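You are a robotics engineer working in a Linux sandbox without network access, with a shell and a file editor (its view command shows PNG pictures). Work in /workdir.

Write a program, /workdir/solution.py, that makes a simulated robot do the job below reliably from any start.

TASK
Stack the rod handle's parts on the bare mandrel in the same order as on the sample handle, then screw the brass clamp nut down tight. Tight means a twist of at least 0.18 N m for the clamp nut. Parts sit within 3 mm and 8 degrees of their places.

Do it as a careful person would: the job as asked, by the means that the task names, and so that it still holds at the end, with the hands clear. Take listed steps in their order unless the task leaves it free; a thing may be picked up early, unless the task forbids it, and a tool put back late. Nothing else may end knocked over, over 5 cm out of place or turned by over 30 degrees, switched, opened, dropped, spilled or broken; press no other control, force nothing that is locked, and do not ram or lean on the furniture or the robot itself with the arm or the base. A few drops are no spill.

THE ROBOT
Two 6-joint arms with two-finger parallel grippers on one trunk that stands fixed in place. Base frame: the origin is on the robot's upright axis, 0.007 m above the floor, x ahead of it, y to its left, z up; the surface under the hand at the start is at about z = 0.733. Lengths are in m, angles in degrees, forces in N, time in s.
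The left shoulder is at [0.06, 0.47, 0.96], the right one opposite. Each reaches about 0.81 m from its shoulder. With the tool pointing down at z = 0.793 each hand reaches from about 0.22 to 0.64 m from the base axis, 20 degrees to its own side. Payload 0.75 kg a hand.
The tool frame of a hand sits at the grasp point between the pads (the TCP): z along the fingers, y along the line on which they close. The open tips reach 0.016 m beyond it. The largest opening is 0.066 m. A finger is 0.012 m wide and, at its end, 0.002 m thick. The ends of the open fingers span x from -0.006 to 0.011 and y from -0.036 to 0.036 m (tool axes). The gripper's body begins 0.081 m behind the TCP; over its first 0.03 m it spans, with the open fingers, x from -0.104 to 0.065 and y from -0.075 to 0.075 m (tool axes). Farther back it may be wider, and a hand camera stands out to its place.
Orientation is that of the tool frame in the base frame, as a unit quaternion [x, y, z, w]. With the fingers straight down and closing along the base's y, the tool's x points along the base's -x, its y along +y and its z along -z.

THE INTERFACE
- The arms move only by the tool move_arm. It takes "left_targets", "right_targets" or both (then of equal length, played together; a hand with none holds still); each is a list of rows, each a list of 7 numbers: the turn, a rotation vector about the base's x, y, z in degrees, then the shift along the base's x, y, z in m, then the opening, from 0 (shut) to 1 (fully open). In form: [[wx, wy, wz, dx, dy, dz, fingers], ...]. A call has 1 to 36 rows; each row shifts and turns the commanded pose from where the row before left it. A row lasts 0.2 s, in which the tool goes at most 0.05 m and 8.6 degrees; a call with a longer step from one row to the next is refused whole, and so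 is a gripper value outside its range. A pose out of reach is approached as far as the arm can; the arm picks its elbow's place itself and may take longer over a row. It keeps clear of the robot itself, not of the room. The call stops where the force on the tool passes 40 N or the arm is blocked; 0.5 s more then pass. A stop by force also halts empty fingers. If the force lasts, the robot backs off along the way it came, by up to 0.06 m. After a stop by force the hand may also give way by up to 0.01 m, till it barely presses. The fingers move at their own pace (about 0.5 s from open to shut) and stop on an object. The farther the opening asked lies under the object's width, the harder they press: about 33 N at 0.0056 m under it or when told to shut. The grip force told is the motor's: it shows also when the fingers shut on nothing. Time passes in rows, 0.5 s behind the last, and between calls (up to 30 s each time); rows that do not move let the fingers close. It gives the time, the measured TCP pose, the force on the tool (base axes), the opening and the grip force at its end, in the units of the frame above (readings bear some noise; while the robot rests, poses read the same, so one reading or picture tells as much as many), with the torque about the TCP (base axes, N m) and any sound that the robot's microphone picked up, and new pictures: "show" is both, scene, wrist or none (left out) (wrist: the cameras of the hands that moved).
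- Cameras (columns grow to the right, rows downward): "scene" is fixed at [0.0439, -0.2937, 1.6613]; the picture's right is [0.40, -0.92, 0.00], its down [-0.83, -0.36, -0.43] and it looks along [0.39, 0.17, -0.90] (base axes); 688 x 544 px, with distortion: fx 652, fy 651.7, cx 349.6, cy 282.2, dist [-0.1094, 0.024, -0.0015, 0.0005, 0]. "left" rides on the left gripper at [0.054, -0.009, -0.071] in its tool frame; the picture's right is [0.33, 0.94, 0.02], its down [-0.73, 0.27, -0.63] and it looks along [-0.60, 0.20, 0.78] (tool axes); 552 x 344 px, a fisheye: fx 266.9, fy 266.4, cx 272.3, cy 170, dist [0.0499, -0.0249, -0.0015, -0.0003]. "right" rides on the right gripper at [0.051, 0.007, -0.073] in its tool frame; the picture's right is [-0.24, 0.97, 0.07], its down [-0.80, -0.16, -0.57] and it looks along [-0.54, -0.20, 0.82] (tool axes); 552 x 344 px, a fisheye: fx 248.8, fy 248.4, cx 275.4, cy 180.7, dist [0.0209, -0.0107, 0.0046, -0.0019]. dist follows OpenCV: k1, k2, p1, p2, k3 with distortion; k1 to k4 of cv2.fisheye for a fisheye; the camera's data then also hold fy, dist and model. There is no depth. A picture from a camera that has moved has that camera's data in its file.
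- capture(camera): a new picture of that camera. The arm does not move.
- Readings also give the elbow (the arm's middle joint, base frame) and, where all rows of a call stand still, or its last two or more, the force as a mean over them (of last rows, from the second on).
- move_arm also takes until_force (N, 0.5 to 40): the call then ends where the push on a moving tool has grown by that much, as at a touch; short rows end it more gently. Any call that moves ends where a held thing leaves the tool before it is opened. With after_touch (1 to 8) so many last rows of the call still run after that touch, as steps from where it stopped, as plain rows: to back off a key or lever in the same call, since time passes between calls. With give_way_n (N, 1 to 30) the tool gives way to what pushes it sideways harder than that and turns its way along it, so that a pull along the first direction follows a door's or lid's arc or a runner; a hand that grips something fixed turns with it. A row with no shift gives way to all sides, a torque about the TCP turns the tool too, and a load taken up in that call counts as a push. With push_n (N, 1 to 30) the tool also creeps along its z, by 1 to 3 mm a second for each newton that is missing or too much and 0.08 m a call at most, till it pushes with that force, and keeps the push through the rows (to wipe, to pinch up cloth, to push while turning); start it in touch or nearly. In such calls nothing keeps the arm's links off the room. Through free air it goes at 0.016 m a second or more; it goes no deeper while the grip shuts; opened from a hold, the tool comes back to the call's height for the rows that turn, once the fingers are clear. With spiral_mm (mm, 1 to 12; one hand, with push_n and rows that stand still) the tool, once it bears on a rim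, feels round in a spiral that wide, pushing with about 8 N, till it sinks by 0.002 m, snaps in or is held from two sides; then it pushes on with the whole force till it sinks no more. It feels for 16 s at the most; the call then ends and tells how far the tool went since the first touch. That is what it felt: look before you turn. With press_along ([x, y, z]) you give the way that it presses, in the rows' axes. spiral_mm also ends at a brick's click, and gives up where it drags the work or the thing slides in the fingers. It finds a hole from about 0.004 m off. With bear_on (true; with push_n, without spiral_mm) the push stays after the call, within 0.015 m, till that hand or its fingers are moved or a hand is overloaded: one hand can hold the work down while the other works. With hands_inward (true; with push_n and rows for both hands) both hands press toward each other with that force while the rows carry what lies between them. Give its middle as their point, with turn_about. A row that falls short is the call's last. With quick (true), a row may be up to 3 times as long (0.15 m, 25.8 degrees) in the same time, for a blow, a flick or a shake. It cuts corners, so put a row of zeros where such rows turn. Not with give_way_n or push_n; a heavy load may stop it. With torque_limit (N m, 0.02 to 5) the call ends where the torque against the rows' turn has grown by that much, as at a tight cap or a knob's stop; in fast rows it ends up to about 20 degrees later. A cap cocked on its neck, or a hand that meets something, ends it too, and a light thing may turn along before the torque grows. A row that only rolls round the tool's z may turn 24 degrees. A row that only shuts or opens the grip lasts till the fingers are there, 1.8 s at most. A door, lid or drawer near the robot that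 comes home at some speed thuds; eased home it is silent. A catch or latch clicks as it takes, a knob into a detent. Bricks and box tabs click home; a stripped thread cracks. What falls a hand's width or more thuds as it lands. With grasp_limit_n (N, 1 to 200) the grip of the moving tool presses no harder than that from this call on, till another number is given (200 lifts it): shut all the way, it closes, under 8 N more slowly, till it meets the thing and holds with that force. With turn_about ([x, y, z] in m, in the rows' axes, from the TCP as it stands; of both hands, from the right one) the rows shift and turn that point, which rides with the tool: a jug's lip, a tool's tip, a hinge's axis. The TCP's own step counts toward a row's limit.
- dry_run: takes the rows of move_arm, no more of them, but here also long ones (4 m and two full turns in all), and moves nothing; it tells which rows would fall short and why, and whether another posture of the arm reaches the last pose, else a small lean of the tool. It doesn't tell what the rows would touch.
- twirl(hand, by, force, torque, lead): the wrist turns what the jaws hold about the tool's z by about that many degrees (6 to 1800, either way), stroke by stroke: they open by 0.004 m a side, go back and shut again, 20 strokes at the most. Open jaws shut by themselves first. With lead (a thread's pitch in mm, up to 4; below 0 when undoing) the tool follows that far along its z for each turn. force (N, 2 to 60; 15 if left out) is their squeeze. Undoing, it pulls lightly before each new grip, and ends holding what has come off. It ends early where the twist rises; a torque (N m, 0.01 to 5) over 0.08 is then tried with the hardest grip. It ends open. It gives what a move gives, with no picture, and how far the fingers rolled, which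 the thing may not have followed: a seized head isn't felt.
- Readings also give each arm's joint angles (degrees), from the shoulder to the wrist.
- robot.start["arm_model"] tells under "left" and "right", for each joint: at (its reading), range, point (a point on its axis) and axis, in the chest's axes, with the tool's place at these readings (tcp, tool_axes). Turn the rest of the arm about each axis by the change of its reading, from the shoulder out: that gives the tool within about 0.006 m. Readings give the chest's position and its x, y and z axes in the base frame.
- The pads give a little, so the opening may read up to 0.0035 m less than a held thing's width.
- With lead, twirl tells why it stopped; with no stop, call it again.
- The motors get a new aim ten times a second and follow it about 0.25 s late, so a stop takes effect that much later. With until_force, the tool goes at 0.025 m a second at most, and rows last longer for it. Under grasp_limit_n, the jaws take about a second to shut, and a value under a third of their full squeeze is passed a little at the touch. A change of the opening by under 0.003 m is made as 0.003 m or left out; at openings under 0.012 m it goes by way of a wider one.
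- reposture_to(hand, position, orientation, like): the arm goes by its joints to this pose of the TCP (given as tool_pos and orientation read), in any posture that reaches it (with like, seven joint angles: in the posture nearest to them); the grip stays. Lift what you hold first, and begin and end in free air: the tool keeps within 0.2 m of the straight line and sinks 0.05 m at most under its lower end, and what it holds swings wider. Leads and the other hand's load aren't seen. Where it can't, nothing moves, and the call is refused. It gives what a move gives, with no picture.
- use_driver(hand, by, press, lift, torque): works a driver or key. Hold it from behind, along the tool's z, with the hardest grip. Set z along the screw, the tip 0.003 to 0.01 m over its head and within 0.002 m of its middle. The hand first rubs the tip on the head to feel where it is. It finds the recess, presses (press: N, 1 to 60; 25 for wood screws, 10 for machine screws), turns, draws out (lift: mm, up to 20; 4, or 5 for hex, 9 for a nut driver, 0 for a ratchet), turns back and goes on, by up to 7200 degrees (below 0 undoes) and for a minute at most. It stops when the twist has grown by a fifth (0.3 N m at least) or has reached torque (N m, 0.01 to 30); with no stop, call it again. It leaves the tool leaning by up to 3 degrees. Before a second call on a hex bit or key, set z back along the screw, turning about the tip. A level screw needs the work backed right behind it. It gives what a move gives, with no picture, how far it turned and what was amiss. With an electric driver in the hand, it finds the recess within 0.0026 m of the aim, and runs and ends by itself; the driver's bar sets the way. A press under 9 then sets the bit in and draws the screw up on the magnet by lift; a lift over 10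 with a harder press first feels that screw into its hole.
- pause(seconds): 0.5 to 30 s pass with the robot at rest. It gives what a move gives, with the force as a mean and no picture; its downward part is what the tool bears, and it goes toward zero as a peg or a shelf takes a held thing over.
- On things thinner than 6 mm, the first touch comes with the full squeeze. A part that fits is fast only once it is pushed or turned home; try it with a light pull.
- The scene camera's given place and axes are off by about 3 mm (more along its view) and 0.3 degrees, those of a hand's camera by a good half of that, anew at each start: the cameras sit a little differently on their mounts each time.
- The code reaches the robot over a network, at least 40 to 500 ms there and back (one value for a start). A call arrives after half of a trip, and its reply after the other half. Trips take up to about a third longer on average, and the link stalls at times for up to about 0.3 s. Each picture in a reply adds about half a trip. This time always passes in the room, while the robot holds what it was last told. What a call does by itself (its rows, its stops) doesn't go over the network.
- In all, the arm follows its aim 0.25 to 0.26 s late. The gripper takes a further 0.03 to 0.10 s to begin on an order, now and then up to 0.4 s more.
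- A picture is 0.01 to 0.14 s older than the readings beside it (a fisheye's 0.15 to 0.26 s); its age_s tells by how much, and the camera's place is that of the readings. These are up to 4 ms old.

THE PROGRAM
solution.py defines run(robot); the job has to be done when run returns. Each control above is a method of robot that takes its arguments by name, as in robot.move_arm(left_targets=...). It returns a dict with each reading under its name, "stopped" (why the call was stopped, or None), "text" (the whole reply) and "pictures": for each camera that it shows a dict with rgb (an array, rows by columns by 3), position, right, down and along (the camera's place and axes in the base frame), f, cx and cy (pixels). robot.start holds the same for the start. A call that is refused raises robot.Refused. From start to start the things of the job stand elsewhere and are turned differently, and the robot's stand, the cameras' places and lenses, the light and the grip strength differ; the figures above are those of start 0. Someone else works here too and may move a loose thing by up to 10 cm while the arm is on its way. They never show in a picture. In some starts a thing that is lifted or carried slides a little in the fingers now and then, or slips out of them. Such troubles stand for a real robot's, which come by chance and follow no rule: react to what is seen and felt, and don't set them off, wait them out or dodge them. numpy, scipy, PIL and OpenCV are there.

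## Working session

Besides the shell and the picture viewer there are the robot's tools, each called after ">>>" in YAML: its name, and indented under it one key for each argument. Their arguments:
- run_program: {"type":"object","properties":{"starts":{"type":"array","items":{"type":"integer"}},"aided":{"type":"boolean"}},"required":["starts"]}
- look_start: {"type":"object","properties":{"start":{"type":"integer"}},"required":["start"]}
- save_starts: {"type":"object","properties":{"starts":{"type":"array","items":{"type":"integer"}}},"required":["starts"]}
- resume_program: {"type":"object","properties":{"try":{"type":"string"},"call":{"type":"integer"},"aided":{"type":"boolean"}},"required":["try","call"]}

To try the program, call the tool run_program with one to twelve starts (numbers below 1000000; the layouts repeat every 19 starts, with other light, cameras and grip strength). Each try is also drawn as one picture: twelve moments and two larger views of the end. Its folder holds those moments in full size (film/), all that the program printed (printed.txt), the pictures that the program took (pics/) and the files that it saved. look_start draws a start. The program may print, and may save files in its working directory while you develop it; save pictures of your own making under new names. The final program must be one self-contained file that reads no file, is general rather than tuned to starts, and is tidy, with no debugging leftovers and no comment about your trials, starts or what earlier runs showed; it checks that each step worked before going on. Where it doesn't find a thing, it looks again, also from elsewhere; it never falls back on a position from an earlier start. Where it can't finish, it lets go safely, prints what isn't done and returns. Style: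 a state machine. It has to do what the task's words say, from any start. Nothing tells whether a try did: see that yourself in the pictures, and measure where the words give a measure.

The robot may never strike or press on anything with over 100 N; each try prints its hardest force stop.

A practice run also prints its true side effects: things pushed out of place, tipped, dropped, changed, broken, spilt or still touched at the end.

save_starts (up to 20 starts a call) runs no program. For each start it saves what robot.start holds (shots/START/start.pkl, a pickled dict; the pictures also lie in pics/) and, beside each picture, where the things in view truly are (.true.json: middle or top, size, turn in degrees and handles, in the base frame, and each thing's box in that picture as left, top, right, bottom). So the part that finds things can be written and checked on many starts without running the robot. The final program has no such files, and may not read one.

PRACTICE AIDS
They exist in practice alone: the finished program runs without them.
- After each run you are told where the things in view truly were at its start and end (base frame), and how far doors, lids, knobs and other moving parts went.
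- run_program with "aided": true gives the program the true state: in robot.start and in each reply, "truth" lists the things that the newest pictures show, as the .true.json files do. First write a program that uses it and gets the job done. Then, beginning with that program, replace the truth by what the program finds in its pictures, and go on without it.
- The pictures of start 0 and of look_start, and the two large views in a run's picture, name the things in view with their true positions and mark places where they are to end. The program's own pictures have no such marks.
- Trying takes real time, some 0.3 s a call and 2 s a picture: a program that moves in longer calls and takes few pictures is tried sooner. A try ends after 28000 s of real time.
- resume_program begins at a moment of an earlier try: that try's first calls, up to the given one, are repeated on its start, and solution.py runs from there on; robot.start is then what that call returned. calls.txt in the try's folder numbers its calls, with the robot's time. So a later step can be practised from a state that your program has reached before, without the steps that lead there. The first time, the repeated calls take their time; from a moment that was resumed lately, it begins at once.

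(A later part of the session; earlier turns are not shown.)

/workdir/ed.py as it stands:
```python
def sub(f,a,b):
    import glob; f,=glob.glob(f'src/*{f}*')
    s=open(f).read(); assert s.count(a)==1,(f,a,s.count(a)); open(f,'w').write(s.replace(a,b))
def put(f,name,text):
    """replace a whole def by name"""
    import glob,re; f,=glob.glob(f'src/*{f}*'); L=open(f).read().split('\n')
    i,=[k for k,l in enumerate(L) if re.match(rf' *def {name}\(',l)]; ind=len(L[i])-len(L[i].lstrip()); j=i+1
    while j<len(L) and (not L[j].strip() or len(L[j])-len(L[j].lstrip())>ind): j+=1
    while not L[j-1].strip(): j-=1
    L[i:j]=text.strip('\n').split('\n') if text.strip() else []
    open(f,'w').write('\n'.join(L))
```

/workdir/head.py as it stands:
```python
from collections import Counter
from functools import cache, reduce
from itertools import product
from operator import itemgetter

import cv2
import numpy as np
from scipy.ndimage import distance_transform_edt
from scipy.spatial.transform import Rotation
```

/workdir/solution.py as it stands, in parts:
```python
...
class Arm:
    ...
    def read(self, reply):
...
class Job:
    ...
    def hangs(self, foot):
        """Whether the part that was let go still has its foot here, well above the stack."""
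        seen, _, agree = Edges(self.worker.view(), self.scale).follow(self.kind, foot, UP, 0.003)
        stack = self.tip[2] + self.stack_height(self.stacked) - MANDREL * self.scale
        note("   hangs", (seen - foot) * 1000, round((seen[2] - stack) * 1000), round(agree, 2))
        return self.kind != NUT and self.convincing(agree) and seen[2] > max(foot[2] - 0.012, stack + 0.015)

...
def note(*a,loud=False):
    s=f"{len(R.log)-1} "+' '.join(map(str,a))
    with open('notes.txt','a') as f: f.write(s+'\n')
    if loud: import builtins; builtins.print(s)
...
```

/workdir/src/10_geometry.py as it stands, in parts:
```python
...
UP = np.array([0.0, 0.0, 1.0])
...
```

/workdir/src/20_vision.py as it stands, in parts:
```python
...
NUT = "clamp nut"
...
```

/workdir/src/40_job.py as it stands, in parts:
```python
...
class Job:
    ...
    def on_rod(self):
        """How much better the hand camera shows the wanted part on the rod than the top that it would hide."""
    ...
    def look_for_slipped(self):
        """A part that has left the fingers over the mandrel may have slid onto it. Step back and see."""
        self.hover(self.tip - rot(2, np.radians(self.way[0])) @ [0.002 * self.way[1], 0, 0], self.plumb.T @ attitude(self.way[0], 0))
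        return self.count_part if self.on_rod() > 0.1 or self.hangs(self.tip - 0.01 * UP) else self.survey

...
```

```bash
cd /workdir && cat src/28_arm.py; cat exp.py; cat dev.py | head -60
```

```text
# ---------------------------------------------------------------- arms
# A hand's position is that of the point midway between its fingertips.

SHOULDER = {"left": np.array([0.06, 0.47, 0.96]), "right": np.array([0.06, -0.47, 0.96])}
UPPER_ARM, FOREARM, HAND, ELBOW_SET = 0.30585, 0.3, 0.2157, np.radians(11.23)
TOOL_IN_WRIST = np.array([[0, 0, 1.0], [0, 1, 0], [-1, 0, 0]])
JOINT_PLAY = np.radians([0.28, 2.4, 0.8, 0.25, 0.4, 0.4])  # command travel that friction swallows
REACH = 0.596  # of the wrist from the shoulder, with the elbow still bent a little
WRIST_BEND = np.radians(118)
FINGERTIP = 0.016  # beyond the TCP
WIDEST = 0.066


def forward(side, q):
    """Hand position and tool axes for joint angles."""
    swing = rot(2, q[..., 0])
    upper = swing @ rot(1, q[..., 1] + ELBOW_SET)
    fore = swing @ rot(1, q[..., 1] + q[..., 2] - np.pi / 2)
    hand = fore @ rot(0, q[..., 3]) @ rot(1, q[..., 4]) @ rot(0, q[..., 5])
    pos = SHOULDER[side] + UPPER_ARM * upper[..., 2] + FOREARM * fore[..., 0] + HAND * hand[..., 0]
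    return pos, hand @ TOOL_IN_WRIST


def inverse(side, pos, axes):
    """Elbow-up joint angles for hand poses."""
    wrist = pos - HAND * axes[..., 2] - SHOULDER[side]
    swing = np.arctan2(wrist[..., 1], wrist[..., 0])
    cos_bend = ((wrist**2).sum(-1) - UPPER_ARM**2 - FOREARM**2) / (2 * UPPER_ARM * FOREARM)
    bend = np.arccos(np.clip(cos_bend, -1, 1))
    lean = np.arctan2(np.hypot(wrist[..., 0], wrist[..., 1]), wrist[..., 2])
    lean = lean - np.arctan2(FOREARM * np.sin(bend), UPPER_ARM + FOREARM * np.cos(bend))
    fore = rot(2, swing) @ rot(1, lean + bend - np.pi / 2)
    m = np.swapaxes(fore, -1, -2) @ axes @ TOOL_IN_WRIST.T
    return np.stack([swing, lean - ELBOW_SET, bend + ELBOW_SET,
                     np.arctan2(m[..., 1, 0], -m[..., 2, 0]),
                     np.arccos(np.clip(m[..., 0, 0], -1, 1)),
                     np.arctan2(m[..., 0, 1], m[..., 0, 2])], -1)


def stretch(side, pos, axes):
    """The wrist's distance from the shoulder."""
    return np.linalg.norm(pos - HAND * axes[..., 2] - SHOULDER[side], axis=-1)


def within_reach(side, pos, axes):
    """The tool axes, leaned outwards as far as it takes for the arm to reach `pos` and the wrist to bend."""
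    out = pos - SHOULDER[side]
    far, pivot = np.linalg.norm(out), unit(np.cross(axes[:, 2], out))
    allowed = np.arccos(np.clip((far**2 + HAND**2 - REACH**2) / (2 * far * HAND), -1, 1))
    axes = turn(pivot * max(np.arccos(axes[:, 2] @ out / far) - allowed, 0)) @ axes
    while inverse(side, pos, axes)[4] > WRIST_BEND:
        axes = turn(pivot * 0.005) @ axes
    return axes


def swung(side, pos, axes, rise):
    """A pose raised by turning the shoulder alone, which needs no more reach."""
    q = inverse(side, pos, axes)
    q[1] -= rise / apart(pos, SHOULDER[side])
    return forward(side, q)


def bearing(side, pos):
    return np.degrees(np.arctan2(*(pos - SHOULDER[side])[1::-1]))


class Setback(Exception):
    """A step did not work."""


class Halted(Setback):
    """The robot ended a move early."""


class Arm:
    """One arm: follows its commanded pose and allows for the friction in its joints."""

    def __init__(self, robot, side):
        self.robot, self.side = robot, side
        self.read(robot.start)
        self.aim, self.aim_axes = self.pos + FINGERTIP * (DOWN - self.axes)[:, 2], DOWN
        self.eye = (robot.start["pictures"][side]["position"] - self.pos) @ self.axes
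        self.way = np.zeros(2)  # heading and tilt
        self.level = np.eye(3)  # turns directions as they are read into true ones
        self.middle = 0.0  # the tool y at which the camera sees the jaws meet
        self.opening = WIDEST
        self.slack = np.zeros(6)
        self.lag, self.halted = None, False

    @property
    def holding(self):
        return self.opening == 0 and self.width > 0.004

    def read(self, reply):
        side = self.side
        self.reply = reply
        self.axes = Rotation.from_quat(reply[f"{side}_orientation"]).as_matrix()
        self.pos = np.array(reply[f"{side}_tool_pos"]) + FINGERTIP * self.axes[:, 2]
        self.width = reply[f"{side}_grip_width"]
        self.push = reply.get(f"{side}_mean force", reply[f"{side}_force"])[2]
        self.twist = -self.axes[:, 2] @ reply[f"{side}_moment"]
        mirror = np.array([-1, 1, 1, -1, 1, -1]) if side == "left" else 1
        self.q = np.radians(np.delete(reply[f"{side}_joint angles"], 2)) * mirror

    def view(self):
        return View(self.reply["pictures"][self.side]).swing(self.level, self.pos)

    def relevel(self, view, upright, *points):
        """Learn that what `view` shows as `upright` is plumb. Corrects the view and returns the corrected points."""
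        rotation = swing_onto(upright, UP)
        self.level = rotation @ self.level
        view.swing(rotation, self.pos)
        return [self.pos + rotation @ (point - self.pos) for point in points]

    def posed(self, pos, way):
        """The axes to command at `pos` for a true heading and tilt."""
        return within_reach(self.side, pos, self.level.T @ attitude(*way))

    def trace(self, poses):
        """The commanded poses, one for each row, that lead through `poses`."""
        pos, axes, out = self.aim, self.aim_axes, []
        for goal, goal_axes, step in poses:
            spin = rotvec(goal_axes @ axes.T)
            n = int(max(1, np.ceil(np.linalg.norm(goal - pos) / step), np.ceil(np.degrees(np.linalg.norm(spin)) / 8)))
            out += [(pos + (goal - pos) * k / n, turn(spin * k / n) @ axes) for k in range(1, n + 1)]
            pos, axes = goal, goal_axes
        return out

    def foresee(self, rows):
        """Where the hand will come to rest after these rows, and the slack left in each joint."""
        aims = inverse(self.side, np.array([self.aim] + [r[0] for r in rows]),
                       np.array([self.aim_axes] + [r[1] for r in rows]))
        slack = self.slack
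        for change in np.diff(aims, axis=0):
            slack = np.clip(slack + change, -JOINT_PLAY / 2, JOINT_PLAY / 2)
        q = self.q + aims[-1] - aims[0] - (slack - self.slack)
        return self.pos + forward(self.side, q)[0] - forward(self.side, self.q)[0], slack

    def play(self, rows, look=False, rest=2, **options):
        """Send rows to the robot, followed by `rest` rows in which the arm settles."""
        self.slack = self.foresee(rows)[1]
        rows = rows + [rows[-1]] * rest
        while rows:
            batch, rows = rows[:36], rows[36:]
            targets = [np.r_[np.degrees(rotvec(axes @ last_axes.T)), pos - last - FINGERTIP * (axes - last_axes)[:, 2], self.opening / WIDEST].tolist()
                       for (last, last_axes), (pos, axes) in zip([(self.aim, self.aim_axes), *batch], batch)]
            shown = {"show": "wrist"} if look and not rows else {}
            self.read(self.robot.move_arm(**{f"{self.side}_targets": targets}, **shown, **options))
            self.aim, self.aim_axes = batch[-1]
            if self.reply["stopped"] or "out of reach" in self.reply["text"]:
                self.aim, self.aim_axes, self.slack, self.halted = self.pos, self.axes, np.zeros(6), True
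                self.way = way_of(self.level @ self.axes, bearing(self.side, self.pos))
                raise Halted(self.reply["stopped"] or "out of reach")

    def regain_aim(self):
        """In the parking place the joints always lag alike. After a halt, that tells where the commanded pose is."""
        if self.halted and self.lag is not None:
            self.aim, self.aim_axes = forward(self.side, self.q + self.slack + self.lag)
        self.lag, self.halted = inverse(self.side, self.aim, self.aim_axes) - self.q - self.slack, False

    def go(self, goal, axes=None, via=(), **options):
        """Move so that the reading, not merely the command, ends at `goal` and `axes`."""
        axes = self.aim_axes if axes is None else axes @ self.axes.T @ self.aim_axes
        via = [(self.aim + point - self.pos, axes, 0.025) for point in via]
        aim = self.aim + goal - self.pos
        for _ in range(16):
            rows = self.trace([*via, (aim, axes, 0.02)])
            miss = goal - self.foresee(rows)[0]
            if np.linalg.norm(miss) < 3e-5:
                break
            aim = aim + np.clip(0.8 * miss, -0.004, 0.004)
        self.play(rows, **options)

    def travel(self, goal, way, ceiling, then=(), **options):
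        """Rise to `ceiling`, cross over while turning to `way`, and come down on `goal`."""
        start, end = at_height(self.aim, max(ceiling, self.aim[2])), at_height(goal, max(ceiling, goal[2]))
        corners = [np.append(self.aim, self.way), np.append(start, self.way), np.append(end, way), np.append(goal, way)]
        poses = []
        for a, b in zip(corners, corners[1:]):
            count = int(np.ceil(max(np.linalg.norm((b - a)[:3]) / 0.04, np.linalg.norm((b - a)[3:]) / 7)))
            poses += [(p[:3], self.posed(p[:3], p[3:]), 0.045) for p in np.linspace(a, b, count + 1)[1:]]
        self.way = np.array(way, float)
        self.play(self.trace([*poses, *then] or [(self.aim, self.aim_axes, 1)]), **options)

    def lift(self, height, **options):
        """Rise straight up. The shoulder takes up its play first, or the wrist would sweep the fingers sideways."""
        play = (self.slack[1] + JOINT_PLAY[1] / 2) * apart(self.aim, SHOULDER[self.side])
        pos, axes = swung(self.side, self.aim, self.aim_axes, play)
        steps = [pos + z * UP for z in np.linspace(0, height, 4)]
        self.play(self.trace([(p, within_reach(self.side, p, axes), 0.03) for p in steps]), **options)

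    def press(self, level, strain=0.03, step=0.002):
        """Feel the way straight down to `level`. Returns whether something stopped the hand."""
        lowest, free, lost = self.pos[2], min(self.push, 5), 0.0
        while self.pos[2] > level:
            self.play([swung(self.side, self.aim, self.aim_axes, -step) if lost else (self.aim - step * UP, self.aim_axes)], rest=1)
            lost = lost + step if self.pos[2] > lowest - 0.001 else 0.0
            if lost >= strain or self.push > max(free, 3) + (4 if lost else 8):
                return True
            if not lost:
                lowest, free = self.pos[2], min(self.push, free + 1)
        return False

    def shrug(self, rise, **options):
        self.play([swung(self.side, self.aim, self.aim_axes, rise)], **options)

    def sink(self, level, strain=0.03):
        """Like `press`, but ease off from what stops the hand, and take a picture."""
        stopped = self.press(level, strain)
        self.shrug(0.007 * stopped, look=True)
        return stopped

    def roll(self, to, step=20, **options):
        """Turn the last joint alone, to `to` degrees."""
        angle = to - np.degrees(inverse(self.side, self.aim, self.aim_axes)[5])
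        steps = np.linspace(0, np.radians(angle), int(abs(angle) // step) + 2)[1:]
        self.play([(self.aim, self.aim_axes @ rot(2, part)) for part in steps], **options)

    def half_turn(self, to, **options):
        """Roll half a turn. Where other joints stir with it, the commanded axis lies elsewhere than thought."""
        before = self.q
        self.roll(to, **options)
        tcp = self.aim - FINGERTIP * self.aim_axes[:, 2]
        leaned = self.aim_axes @ turn(1e-4 * np.eye(3))
        q = inverse(self.side, tcp + FINGERTIP * leaned[..., 2], leaned)
        lean = np.linalg.lstsq((q[:2] - q[2])[:, 2:5].T / 1e-4, (self.q - before)[2:5], rcond=None)[0]
        self.aim_axes = self.aim_axes @ turn([*lean / 2, 0])
        self.aim = tcp + FINGERTIP * self.aim_axes[:, 2]
        note("   sync", np.degrees(lean / 2), np.degrees(self.q - before)[:5])

    def sidle(self, shift=(0, 0), twist=0.0, **options):
        """Shift the TCP sideways and turn it clockwise about the vertical, with shoulder and elbow at rest."""
        joints = [0, 3, 4, 5]
        pos, axes = forward(self.side, self.q + 1e-4 * np.eye(7, 6)[joints + [6]])
        tcp, spin = pos - FINGERTIP * axes[..., 2], rotvec(axes[:4] @ axes[4].T) @ self.level.T
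        slopes = np.c_[(tcp[:4] - tcp[4])[:, :2], -spin[:, 2], spin @ at_height(self.pos - SHOULDER[self.side], 0.0)] / 1e-4
        change = np.linalg.solve(slopes.T, [*shift[:2], np.radians(twist), 0])
        play = (np.sign(change) * JOINT_PLAY[joints] / 2 - self.slack[joints]) * (abs(change) > JOINT_PLAY[joints] / 4)
        q = inverse(self.side, self.aim, self.aim_axes)
        q[joints] += change + 0.6 * play
        self.play(self.trace([(*forward(self.side, q), 0.005)]), **options)

    def settle(self, level):
        """Creep up or down till the hand is near this height."""
        for _ in range(22):
            if abs(level - self.pos[2]) < 0.0016:
                break
            self.shrug(0.003 * np.sign(level - self.pos[2]), rest=0)

    def stay(self, **options):
        self.play([(self.aim, self.aim_axes)], **options)

    def grip(self, opening, **options):
        self.opening = float(opening)
        self.stay(**options)

    def bear_down(self, push):
        """Creep down till the hand feels this push from below."""
        for _ in range(12):
            if self.push < push:
                note("   bear", self.push)
                self.shrug(-0.003, rest=0)

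    def let_go(self, opening):
        """Open the fingers once they no longer pull upwards."""
        if self.holding:
            self.bear_down(-2.5)
        self.grip(opening, rest=0)
import copy,builtins
def _print(*a):
    note(*[str(x)[:90] for x in a]); builtins.print(len(R.log)-1,*[str(x)[:70] for x in a])
def snap(job): return copy.deepcopy({k:v for k,v in vars(job).items() if k not in('robot','arms','room','worker','hand','scene','allowance')}|{'belief':job.allowance.learnt if hasattr(job,'allowance') else None,'arms':{s:{k:v for k,v in vars(a).items() if k not in('robot','reply')} for s,a in job.arms.items()},'worker':getattr(job,'worker',job.hand).side,'hand':job.hand.side})
def run(robot):
    global R,print
    R=Rec(robot); print=_print; snaps={}
    resumed='STATE' in globals()
    if resumed:
        for s in ('left','right'): robot.start.setdefault('pictures',{}).setdefault(s,{'position':np.zeros(3),'rgb':np.zeros((8,8,3),np.uint8)})
    job=Job(R); state=job.survey; job.setbacks=globals().get('START_SETBACKS',14)
    if resumed:
        for s,a in STATE.pop('arms').items(): vars(job.arms[s]).update(a)
        job.worker,job.hand=job.arms[STATE.pop('worker')],job.arms[STATE.pop('hand')]; STATE.pop('setbacks'); vars(job).update(STATE); job.allowance=Allowance(); job.allowance.belief=job.allowance.learnt=STATE['belief']; state=getattr(job,FIRST); job.scene=type('V',(),{'bare':np.zeros((544,688),np.uint8)}); job.axis=UP if job.axis[2]==1 else job.axis
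    try:
        while state and job.setbacks<PATIENCE+4 and len(R.log)<globals().get('MAX_CALLS',1800):
            snaps[len(R.log)-1,state.__name__]=snap(job)
            try: state=state()
            except Exception as trouble:
                if not isinstance(trouble,Setback): import traceback; builtins.print('EXC',traceback.format_exc()[-420:]); job.setbacks+=8
                print("Setback:",trouble); job.setbacks+=1; state=job.recover
        job.report()
    finally:
        R.save(); pickle.dump(snaps,open('snaps.pkl','wb'))
import pickle, time
np.set_printoptions(precision=1,suppress=True,linewidth=200)
class Rec:
    def __init__(s,robot):
        s.r=robot; s.start=robot.start; s.Refused=robot.Refused; s.log=[('start',{},robot.start)]; s.last=robot.start
    def __getattr__(s,name):
        def f(**k):
            o=getattr(s.r,name)(**k); s.log.append((name,k,o)); s.last=o; return o
        return f
    def save(s):
        out=[]
        for n,k,o in s.log:
            o=dict(o); o['pictures']={c:{**p,'rgb':cv2.imencode('.jpg',np.asarray(p['rgb']),[cv2.IMWRITE_JPEG_QUALITY,97,cv2.IMWRITE_JPEG_SAMPLING_FACTOR,cv2.IMWRITE_JPEG_SAMPLING_FACTOR_444])[1]} for c,p in o.get('pictures',{}).items()}; out.append((n,k,o))
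        pickle.dump(out,open('log.pkl','wb'))
def thing(o,name,k=0):
    t=o['truth']; t=t['things'] if isinstance(t,dict) else t
    return [x for x in t if x['name']==name][k]
def st(o,n='butt ring'):
    t=thing(o,n); m=thing(o,'mandrel stand')
    return f"   part {t['centre']} yaw {t['yaw']} tilt {t['tilt']} {t['foot_top_z']} stand {m['centre']} {m['yaw']} {m['tilt']}"
def extra(o): return [l for l in o['text'].split('\n') if not l.startswith(('left','right_','right joints','chest','time_s'))]
def note(*a,loud=False):
    s=f"{len(R.log)-1} "+' '.join(map(str,a))
    with open('notes.txt','a') as f: f.write(s+'\n')
    if loud: import builtins; builtins.print(s)
ORDER=['butt ring','blue ring','long cork','burl ring','red ring','reel seat','blue ring','short cork','burl ring','winding check',NUT]
```

```bash
cd /workdir && cat > e66.py <<'EOF'
from ed import *
sub('job','''        return self.count_part if self.on_rod() > 0.1 or self.hangs(self.tip - 0.01 * UP) else self.survey''','''        return self.count_part if self.on_rod() > (-0.3 if self.kind == NUT else 0.1) else self.survey''')
EOF
python e66.py
cat > mkfinal.py <<'EOF'
import ast,glob,re,sys
src=open('head.py').read()+''.join(open(f).read() for f in sorted(glob.glob('src/*.py')))
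lines=src.split('\n'); drop=set()
for n in ast.walk(ast.parse(src)):
    if isinstance(n,ast.Expr) and isinstance(n.value,ast.Call) and getattr(n.value.func,'id','')=='note':
        drop|=set(range(n.lineno-1,n.end_lineno))
out='\n'.join(l for i,l in enumerate(lines) if i not in drop)
tree=ast.parse(out)
assert 'note(' not in out
# unused locals / names
allnames={n.id for n in ast.walk(tree) if isinstance(n,ast.Name) and isinstance(n.ctx,ast.Load)}|{n.attr for n in ast.walk(tree) if isinstance(n,ast.Attribute) and isinstance(n.ctx,ast.Load)}
for f in ast.walk(tree):
    if isinstance(f,ast.FunctionDef):
        st={n.id for n in ast.walk(f) if isinstance(n,ast.Name) and isinstance(n.ctx,ast.Store)}|{a.arg for a in f.args.args}
        ld={n.id for n in ast.walk(f) if isinstance(n,ast.Name) and isinstance(n.ctx,ast.Load)}
        un=st-ld-{'_','self'}
        if un: print('unused in',f.name,un)
        if f.name not in allnames and f.name not in('run','__init__'): print('unused def',f.name)
for n in tree.body:
    if isinstance(n,ast.Assign):
        for t in ast.walk(n.targets[0]):
            if isinstance(t,ast.Name) and t.id not in allnames: print('unused const',t.id)
    if isinstance(n,(ast.Import,ast.ImportFrom)):
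        for a in n.names:
            if (a.asname or a.name) not in allnames: print('unused import',a.name)
for n in ast.walk(tree):
    if isinstance(n,ast.Attribute) and isinstance(n.ctx,ast.Store) and n.attr not in allnames: print('unused attr',n.attr)
open(sys.argv[1] if len(sys.argv)>1 else 'solution.py','w').write(out)
print(len(out.split('\n')),'lines',len(out),'bytes; longest',max(map(len,out.split('\n'))))
EOF
python mkfinal.py; cat src/10_geometry.py src/20_vision.py
```

```text
unused in read_sample {'merit'}
1641 lines 88598 bytes; longest 155
# ---------------------------------------------------------------- geometry

UP = np.array([0.0, 0.0, 1.0])
DOWN = np.diag([-1.0, 1.0, -1.0])

first = itemgetter(0)


def unit(v):
    return v / np.linalg.norm(v, axis=-1, keepdims=True)


def rot(axis, angle):
    """Rotation matrices about one of the coordinate axes."""
    angle = np.asarray(angle, float)
    m = np.zeros(angle.shape + (3, 3))
    i, j = (axis + 1) % 3, (axis + 2) % 3
    m[..., axis, axis] = 1
    m[..., i, i] = m[..., j, j] = np.cos(angle)
    m[..., j, i] = np.sin(angle)
    m[..., i, j] = -np.sin(angle)
    return m


def turn(rotvec):
    return Rotation.from_rotvec(rotvec).as_matrix()


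def rotvec(matrix):
    return Rotation.from_matrix(matrix).as_rotvec()


def attitude(heading, tilt):
    """Tool axes with the fingers leaning from straight down towards `heading` (degrees)."""
    return rot(2, np.radians(heading)) @ rot(1, -np.radians(tilt)) @ DOWN


def way_of(axes, ahead):
    """The heading, within half a turn of `ahead`, and the tilt of these tool axes."""
    _, y, z = axes.T
    swing = (np.degrees(np.arctan2(-y[0], y[1])) - ahead + 180) % 360 - 180
    return np.array([ahead + swing, np.degrees(np.arcsin(np.cross(y, UP) @ z))])


def sideways(axis):
    """Two unit vectors square to `axis` and to each other."""
    return np.linalg.svd(axis[None])[2][1:]


def swing_onto(a, b):
    """The smallest rotation that takes the direction `a` to `b`."""
    return Rotation.align_vectors([b], [a])[0].as_matrix()


def at_height(xy, z):
    xy = np.asarray(xy, float)[..., :2]
    return np.concatenate([xy, np.broadcast_to(z, xy.shape[:-1])[..., None]], -1)


def apart(a, b):
    """Horizontal distance."""
    return np.linalg.norm(np.asarray(a)[..., :2] - np.asarray(b)[..., :2], axis=-1)


# ---------------------------------------------------------------- what things look like

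# Colours as logs of (brightness against the table's, red/green and blue/green against the robot's grey): mean, spread.
COLOURS = {
    "table": ((-0.05, 0.0, 0.0), (0.22, 0.025, 0.03)),
    "black": ((-1.05, 0.0, 0.0), (0.27, 0.04, 0.06)),
    "blue": ((-0.65, -0.6, 0.6), (0.45, 0.22, 0.2)),
    "red": ((-0.85, 1.15, 0.0), (0.45, 0.3, 0.28)),
    "cork": ((0.02, 0.17, -0.32), (0.22, 0.05, 0.07)),
    "dull cork": ((-0.35, 0.185, -0.33), (0.3, 0.05, 0.08)),
    "burl": ((-0.7, 0.215, -0.14), (0.2, 0.05, 0.06)),
    "brass": ((-0.5, 0.21, -0.76), (0.45, 0.07, 0.2)),
    "silver": ((-0.12, 0.0, -0.02), (0.35, 0.03, 0.04)),
    "mirror": ((-0.12, 0.0, -0.02), (0.35, 0.03, 0.04)),
    "slate": ((-0.38, -0.05, 0.06), (0.17, 0.03, 0.04)),
    "wood": ((-0.44, 0.19, -0.22), (0.2, 0.045, 0.06)),
    "yellow": ((-0.1, 0.1, -0.76), (0.28, 0.09, 0.2)),
}
SHADES, SHADE_SPREAD = (-0.5, -0.15, 0.2), np.float32([0.05, 0.015, 0.015])  # what an upright face may add to these
RIVALS = {"cork": ["brass", "burl"], "dull cork": ["brass"], "burl": ["black", "cork"], "brass": ["cork"], "yellow": ["cork"], "black": ["burl"]}

# Turned outlines from the foot up: (height mm, radius mm, colour from there to the next point).
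OUTLINES = {
    "butt ring": [(0, 13.5, "black"), (2, 14.8, "black"), (11, 14.8, "black"), (14, 13, "black")],
    "blue ring": [(0, 13.5, "blue"), (0.7, 14, "blue"), (7.3, 14, "blue"), (8, 13.5, "blue")],
    "red ring": [(0, 13.5, "red"), (0.7, 14, "red"), (7.3, 14, "red"), (8, 13.5, "red")],
    "burl ring": [(0, 13.5, "burl"), (0.7, 14, "burl"), (11.3, 14, "burl"), (12, 13.5, "burl")],
    "long cork": [(0, 13, "dull cork"), (12, 13.9, "dull cork"), (24, 14.2, "dull cork"), (36, 13.9, "dull cork"), (48, 13, "cork")],
    "short cork": [(0, 13, "dull cork"), (6.5, 13.9, "dull cork"), (13, 14.2, "dull cork"), (19.5, 13.9, "dull cork"), (26, 13, "cork")],
    "reel seat": [(0, 12.5, "mirror"), (8.5, 12.5, "silver"), (13.7, 10, "black"), (38.2, 10, "black"), (41.2, 12.5, "silver"),
                  (51, 12.5, "black"), (60, 12.6, "black")],
    "winding check": [(0.7, 12, "silver"), (10, 8.1, "silver")],
    "clamp nut": [(5, 14.5, "brass"), (15, 14.5, "brass")],
    "stand": [(0, 50, "black"), (18, 50, "slate")],
    "sample": [(0, 43, "wood"), (21, 43, "wood")],
    "blank": [(0, 4, "black"), (12, 4, "black")],
    "rod": [(-30, 4, "steel"), (-21, 4, "thread"), (-1.4, 4, "thread"), (0, 3.05, "steel")],
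    "tip": [(-13, 4, "thread"), (-1.4, 4, "thread"), (0, 3.05, "steel")],
    "bottle": [(203, 16, "yellow"), (216, 16, "yellow")],
    "socket": [(57, 17, "black"), (85, 17, "black")],
}
# Bystanders, known by their tops, as upright cylinders: (x, y, radius, height) in mm.
BYSTANDERS = {
    "bottle": [(0, 0, 35, 160), (0, 0, 28, 185), (0, 0, 20, 216)],
    "socket": [(0, 0, 22, 85), (0, 0, 43, 55)] + [(x, y, 22, 55) for x in (-25, 25) for y in (-25, 25)],
}
STOCK = ["butt ring", "blue ring", "blue ring", "red ring", "burl ring", "burl ring",
         "long cork", "short cork", "reel seat", "winding check"]
NUT = "clamp nut"
LOOSE = sorted(set(STOCK)) + [NUT]
SHINY = NUT, "reel seat", "winding check"
BORE, NUT_HUB = 0.00425, 0.008  # radii
FLUTED, FLUTES, FLUTE_DEPTH = (NUT, "reel seat"), 14, 0.041  # round the top band; as a share of its radius
MANDREL, STACK_BASE = 0.242, 0.021


def outline(kind, scale):
    """Heights and radii in metres."""
    return np.array([point[:2] for point in OUTLINES[kind]]).T * (1 if kind in BYSTANDERS else scale) / 1000


def circle(count, start=0.0, end=2 * np.pi):
    angle = start + (np.arange(count) + 0.5) / count * (end - start)
    return np.stack([np.cos(angle), np.sin(angle), 0 * angle], -1)


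def grid(centre, reach, step):
    """Points of a level square grid."""
    x, y = (np.arange(-r, r + step / 2, step) for r in np.broadcast_to(reach, 2))
    return centre + at_height(np.stack(np.meshgrid(x, y, indexing="ij"), -1), 0.0)


class View:
    """A picture with its camera."""

    def __init__(self, picture):
        self.data = picture
        self.pos = np.array(picture["position"])
        self.axes = np.array([picture["right"], picture["down"], picture["along"]]).T
        self.rgb = np.asarray(picture["rgb"], np.float32)
        self.tones, self.bare, self.grey, self.maps = None, None, None, {}

    def swing(self, rotation, pivot):
        """Correct the camera's pose by a rotation about `pivot`."""
        self.pos, self.axes = pivot + rotation @ (self.pos - pivot), rotation @ self.axes
        return self

    def project(self, points):
        x, y, z = np.moveaxis((points - self.pos) @ self.axes, -1, 0)
        k = self.data["dist"]
        if self.data["model"] == "fisheye":
            r = np.hypot(x, y) + 1e-12
            t = np.arctan2(r, z)
            gain = t * (1 + t**2 * np.polyval(k[::-1], np.minimum(t**2, 2.0))) / r
            a, b = x * gain, y * gain
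        else:
            x, y = x / z, y / z
            r2 = x * x + y * y
            gain = 1 + r2 * (k[0] + r2 * (k[1] + r2 * k[4]))
            a = x * gain + 2 * k[2] * x * y + k[3] * (r2 + 2 * x * x)
            b = y * gain + 2 * k[3] * x * y + k[2] * (r2 + 2 * y * y)
        return np.stack([self.data["f"] * a + self.data["cx"], self.data["fy"] * b + self.data["cy"]], -1)

    def sighted(self, point, z):
        """The point at height `z` that the camera sees in the same direction as `point`."""
        return self.pos + (point - self.pos) * (z - self.pos[2]) / (point[2] - self.pos[2])

    @staticmethod
    def pick(image, pixels):
        """The image's values at these pixels; zero outside it."""
        flat = pixels.reshape(-1, 2).astype(np.float32)
        rows = np.pad(flat, ((0, 1024 - len(flat) % 1024), (0, 0))).reshape(-1, 1024, 2)
        values = cv2.remap(image, rows, None, cv2.INTER_LINEAR)
        return values.reshape((-1,) + image.shape[2:])[:len(flat)].reshape(pixels.shape[:-1] + image.shape[2:])

    def balance(self, table_points):
        """Find the bare table, whose colour is the main bright one at these points, and relate all colours to it."""
        r, g, b = np.moveaxis(np.log(cv2.GaussianBlur(self.rgb, (0, 0), 0.8) + 12), -1, 0)
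        tones = np.stack([(r + g + b) / 3, r - g, b - g], -1)
        seen = self.pick(cv2.blur(tones, (3, 3)), self.project(table_points)).reshape(-1, 3)
        seen = seen[seen[:, 0] > np.percentile(seen[seen[:, 0] > 0, 0], 90) - 0.35]
        seen = seen[::len(seen) // 600 + 1]
        alike = np.linalg.norm(seen[:, None, 1:] - seen[:, 1:], axis=-1) < 0.03
        tones = tones - np.median(seen[alike[alike.sum(1).argmax()]], 0)
        slope = np.hypot(*np.gradient(cv2.GaussianBlur(tones, (0, 0), 0.8), axis=(0, 1))).max(-1)
        plain = (slope < 0.022) & (np.hypot(tones[..., 1], tones[..., 2]) < 0.11) & (tones[..., 0] > -0.7)
        count, regions = cv2.connectedComponents(cv2.erode(plain.astype(np.uint8), None), connectivity=4)
        size = np.bincount(regions.ravel())
        light, red, blue = (np.bincount(regions.ravel(), tones[..., i].ravel()) / size for i in range(3))
        bare = ((np.arange(count) > 0) & (size > 400) & (light > -0.3) & (np.hypot(red, blue) < 0.055))[regions].astype(np.float32)
        for width in (301, 91):
            tones -= cv2.blur(bare[..., None] * tones, (width, width)) / (cv2.blur(bare, (width, width)) + 0.02)[..., None]
        self.tones, self.bare = tones, cv2.dilate(bare.astype(np.uint8), None, iterations=2)
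        self.grey = np.median(tones[(tones[..., 0] < -0.45) & (g > 3.5)], 0) * np.float32([0, 1, 1])

    def density(self, colour):
        mean, spread = np.float32(COLOURS[colour])
        return np.exp(-0.5 * (((self.tones - mean - self.grey * (colour != "table")) / spread) ** 2).sum(-1))

    def share(self, colour, points):
        """How well the picture has this colour at a set of points, from 0 to 1. Points outside it count little."""
        if colour not in self.maps:
            own = self.density(colour)
            rival = sum(self.density(other) for other in RIVALS.get(colour, ()))
            rival = rival + (colour != "table") * 3 * self.density("table")
            self.maps[colour] = np.stack([own / (own + rival + np.float32(0.02)), np.ones_like(own)], -1)
        share, seen = np.moveaxis(self.pick(self.maps[colour], self.project(points)).mean(-2), -1, 0)
        return share / (0.1 + 0.9 * seen)

    def around(self, feet, shape):
        """`shape` placed on each foot, turned so that its x points to the camera."""
        x = unit(at_height(self.pos - feet, 0.0) + 1e-9)[..., None, :]
        return feet[..., None, :] + shape[:, :1] * x + shape[:, 1:2] * np.cross(UP, x) + shape[:, 2:] * UP

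    def cover(self, mask, foot, radius, height):
        """Mark an upright cylinder's pixels in `mask`."""
        rims = np.concatenate([foot + circle(16) * radius + z * UP for z in (0, height)])
        cv2.fillConvexPoly(mask, cv2.convexHull(self.project(rims).round().astype(np.int32)), 1)

    def likeness(self, kind, feet, scale):
        """How well an upright thing of this kind standing at each of `feet` explains the picture."""
        z, r = outline(kind, scale)
        colours = [point[2] for point in OUTLINES[kind]]
        distance = np.linalg.norm(self.pos - feet, axis=-1)
        steep, slant = (self.pos[2] - feet[:, 2]) / distance, apart(self.pos, feet) / distance
        blur = max(0.0025, 2.2 * distance.mean() / self.data["f"])
        before, behind = circle(6, -1.5, 1.5), circle(6, 1.64, 4.64)

        def mean(colour, shape):
            return self.share(colour, self.around(feet, shape))

        def light(shape):
            return self.pick(np.ascontiguousarray(self.tones[..., 0]), self.project(self.around(feet, shape)))

        if kind == "socket":  # a dark plug on a bright box
            plug, box = (np.concatenate([before * k + z[0] * UP, behind * k + z[-1] * UP]) for k in (0.75 * r[0], 1.7 * r[0]))
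            bright = np.sort(light(box))[:, 2:6].mean(-1)
            contrast = bright - np.maximum(np.percentile(light(plug), 85, axis=-1), -0.7)
            return np.tanh(2 * contrast) * np.sqrt(mean("black", plug)) * (1 - 0.5 * mean("table", box))
        face = np.concatenate([circle(10) * (BORE + (r[-1] - BORE) * k) for k in (0.4, 0.7)]) + z[-1] * UP
        area = steep * np.pi * r[-1] ** 2
        inside = area * mean(colours[-1], face)
        deep = np.array([blur / max(steep.mean(), 0.5), blur, 0])
        spill = [mean(colours[0], before * (r[0] + deep) + z[0] * UP),
                 mean(colours[-1], behind * (r.max() + deep) + z[-1] * UP)]
        for i in range(len(z) - 1):
            at = (np.arange(4) + 0.5) / 4
            zs, rs = z[i] + at * (z[i + 1] - z[i]), r[i] + at * (r[i + 1] - r[i])
            band = (r[i] + r[i + 1]) * (slant * (z[i + 1] - z[i]) + np.pi * steep * max(r[i] - r[i + 1] - 0.002, 0))
            inside = inside + band * mean(colours[i], np.concatenate([circle(4, -1.1, 1.1) * b + a * UP for a, b in zip(zs, rs)]))
            area = area + band
        score = inside / area * (1 - np.mean(spill, 0)) * (1 - 0.3 * np.max(spill, 0))
        if kind != "bottle":
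            ground = np.concatenate([before * (r[0] + 2 * deep), behind * (r.max() + 2 * deep) + z[-1] * UP])
            score = score * np.clip(0.3 + 1.1 * mean("table", ground), 0, 1)
        if kind != "stand":
            hole, top = light(circle(4) * BORE * 0.4 + z[-1] * UP).mean(-1), light(face).mean(-1)
            if colours[-1] in ("cork", "silver"):
                score = score * np.clip(0.35 + 2 * (top - hole), 0.2, 1)
            elif colours[-1] == "black":
                score = score * np.clip(0.85 + 2 * (top - hole), 0.4, 1)
            elif kind == "bottle":
                score = score * np.clip(1.2 - 3 * (top - hole), 0.2, 1)
        return score

    def search(self, kind, feet, scale, least=0.3):
        """Places among `feet` where this kind of thing seems to stand, best first, with their scores."""
        feet = feet.reshape(-1, 3)
        z, r = outline(kind, scale)
        feet = feet[self.share(OUTLINES[kind][-1][2], feet[:, None] + circle(3) * 0.72 * r[-1] + z[-1] * UP) > 0.25]
        if not len(feet):
            return []
        score, found = self.likeness(kind, feet, scale), []
        while score.max() > least and len(found) < 6:
            best = score.argmax()
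            near = apart(feet, feet[best]) < 1.5 * r.max()
            weight = np.maximum(score - 0.93 * score[best], 0) * near
            found.append((float(score[best]), weight @ feet / weight.sum()))
            score = score * ~near
        return found
```

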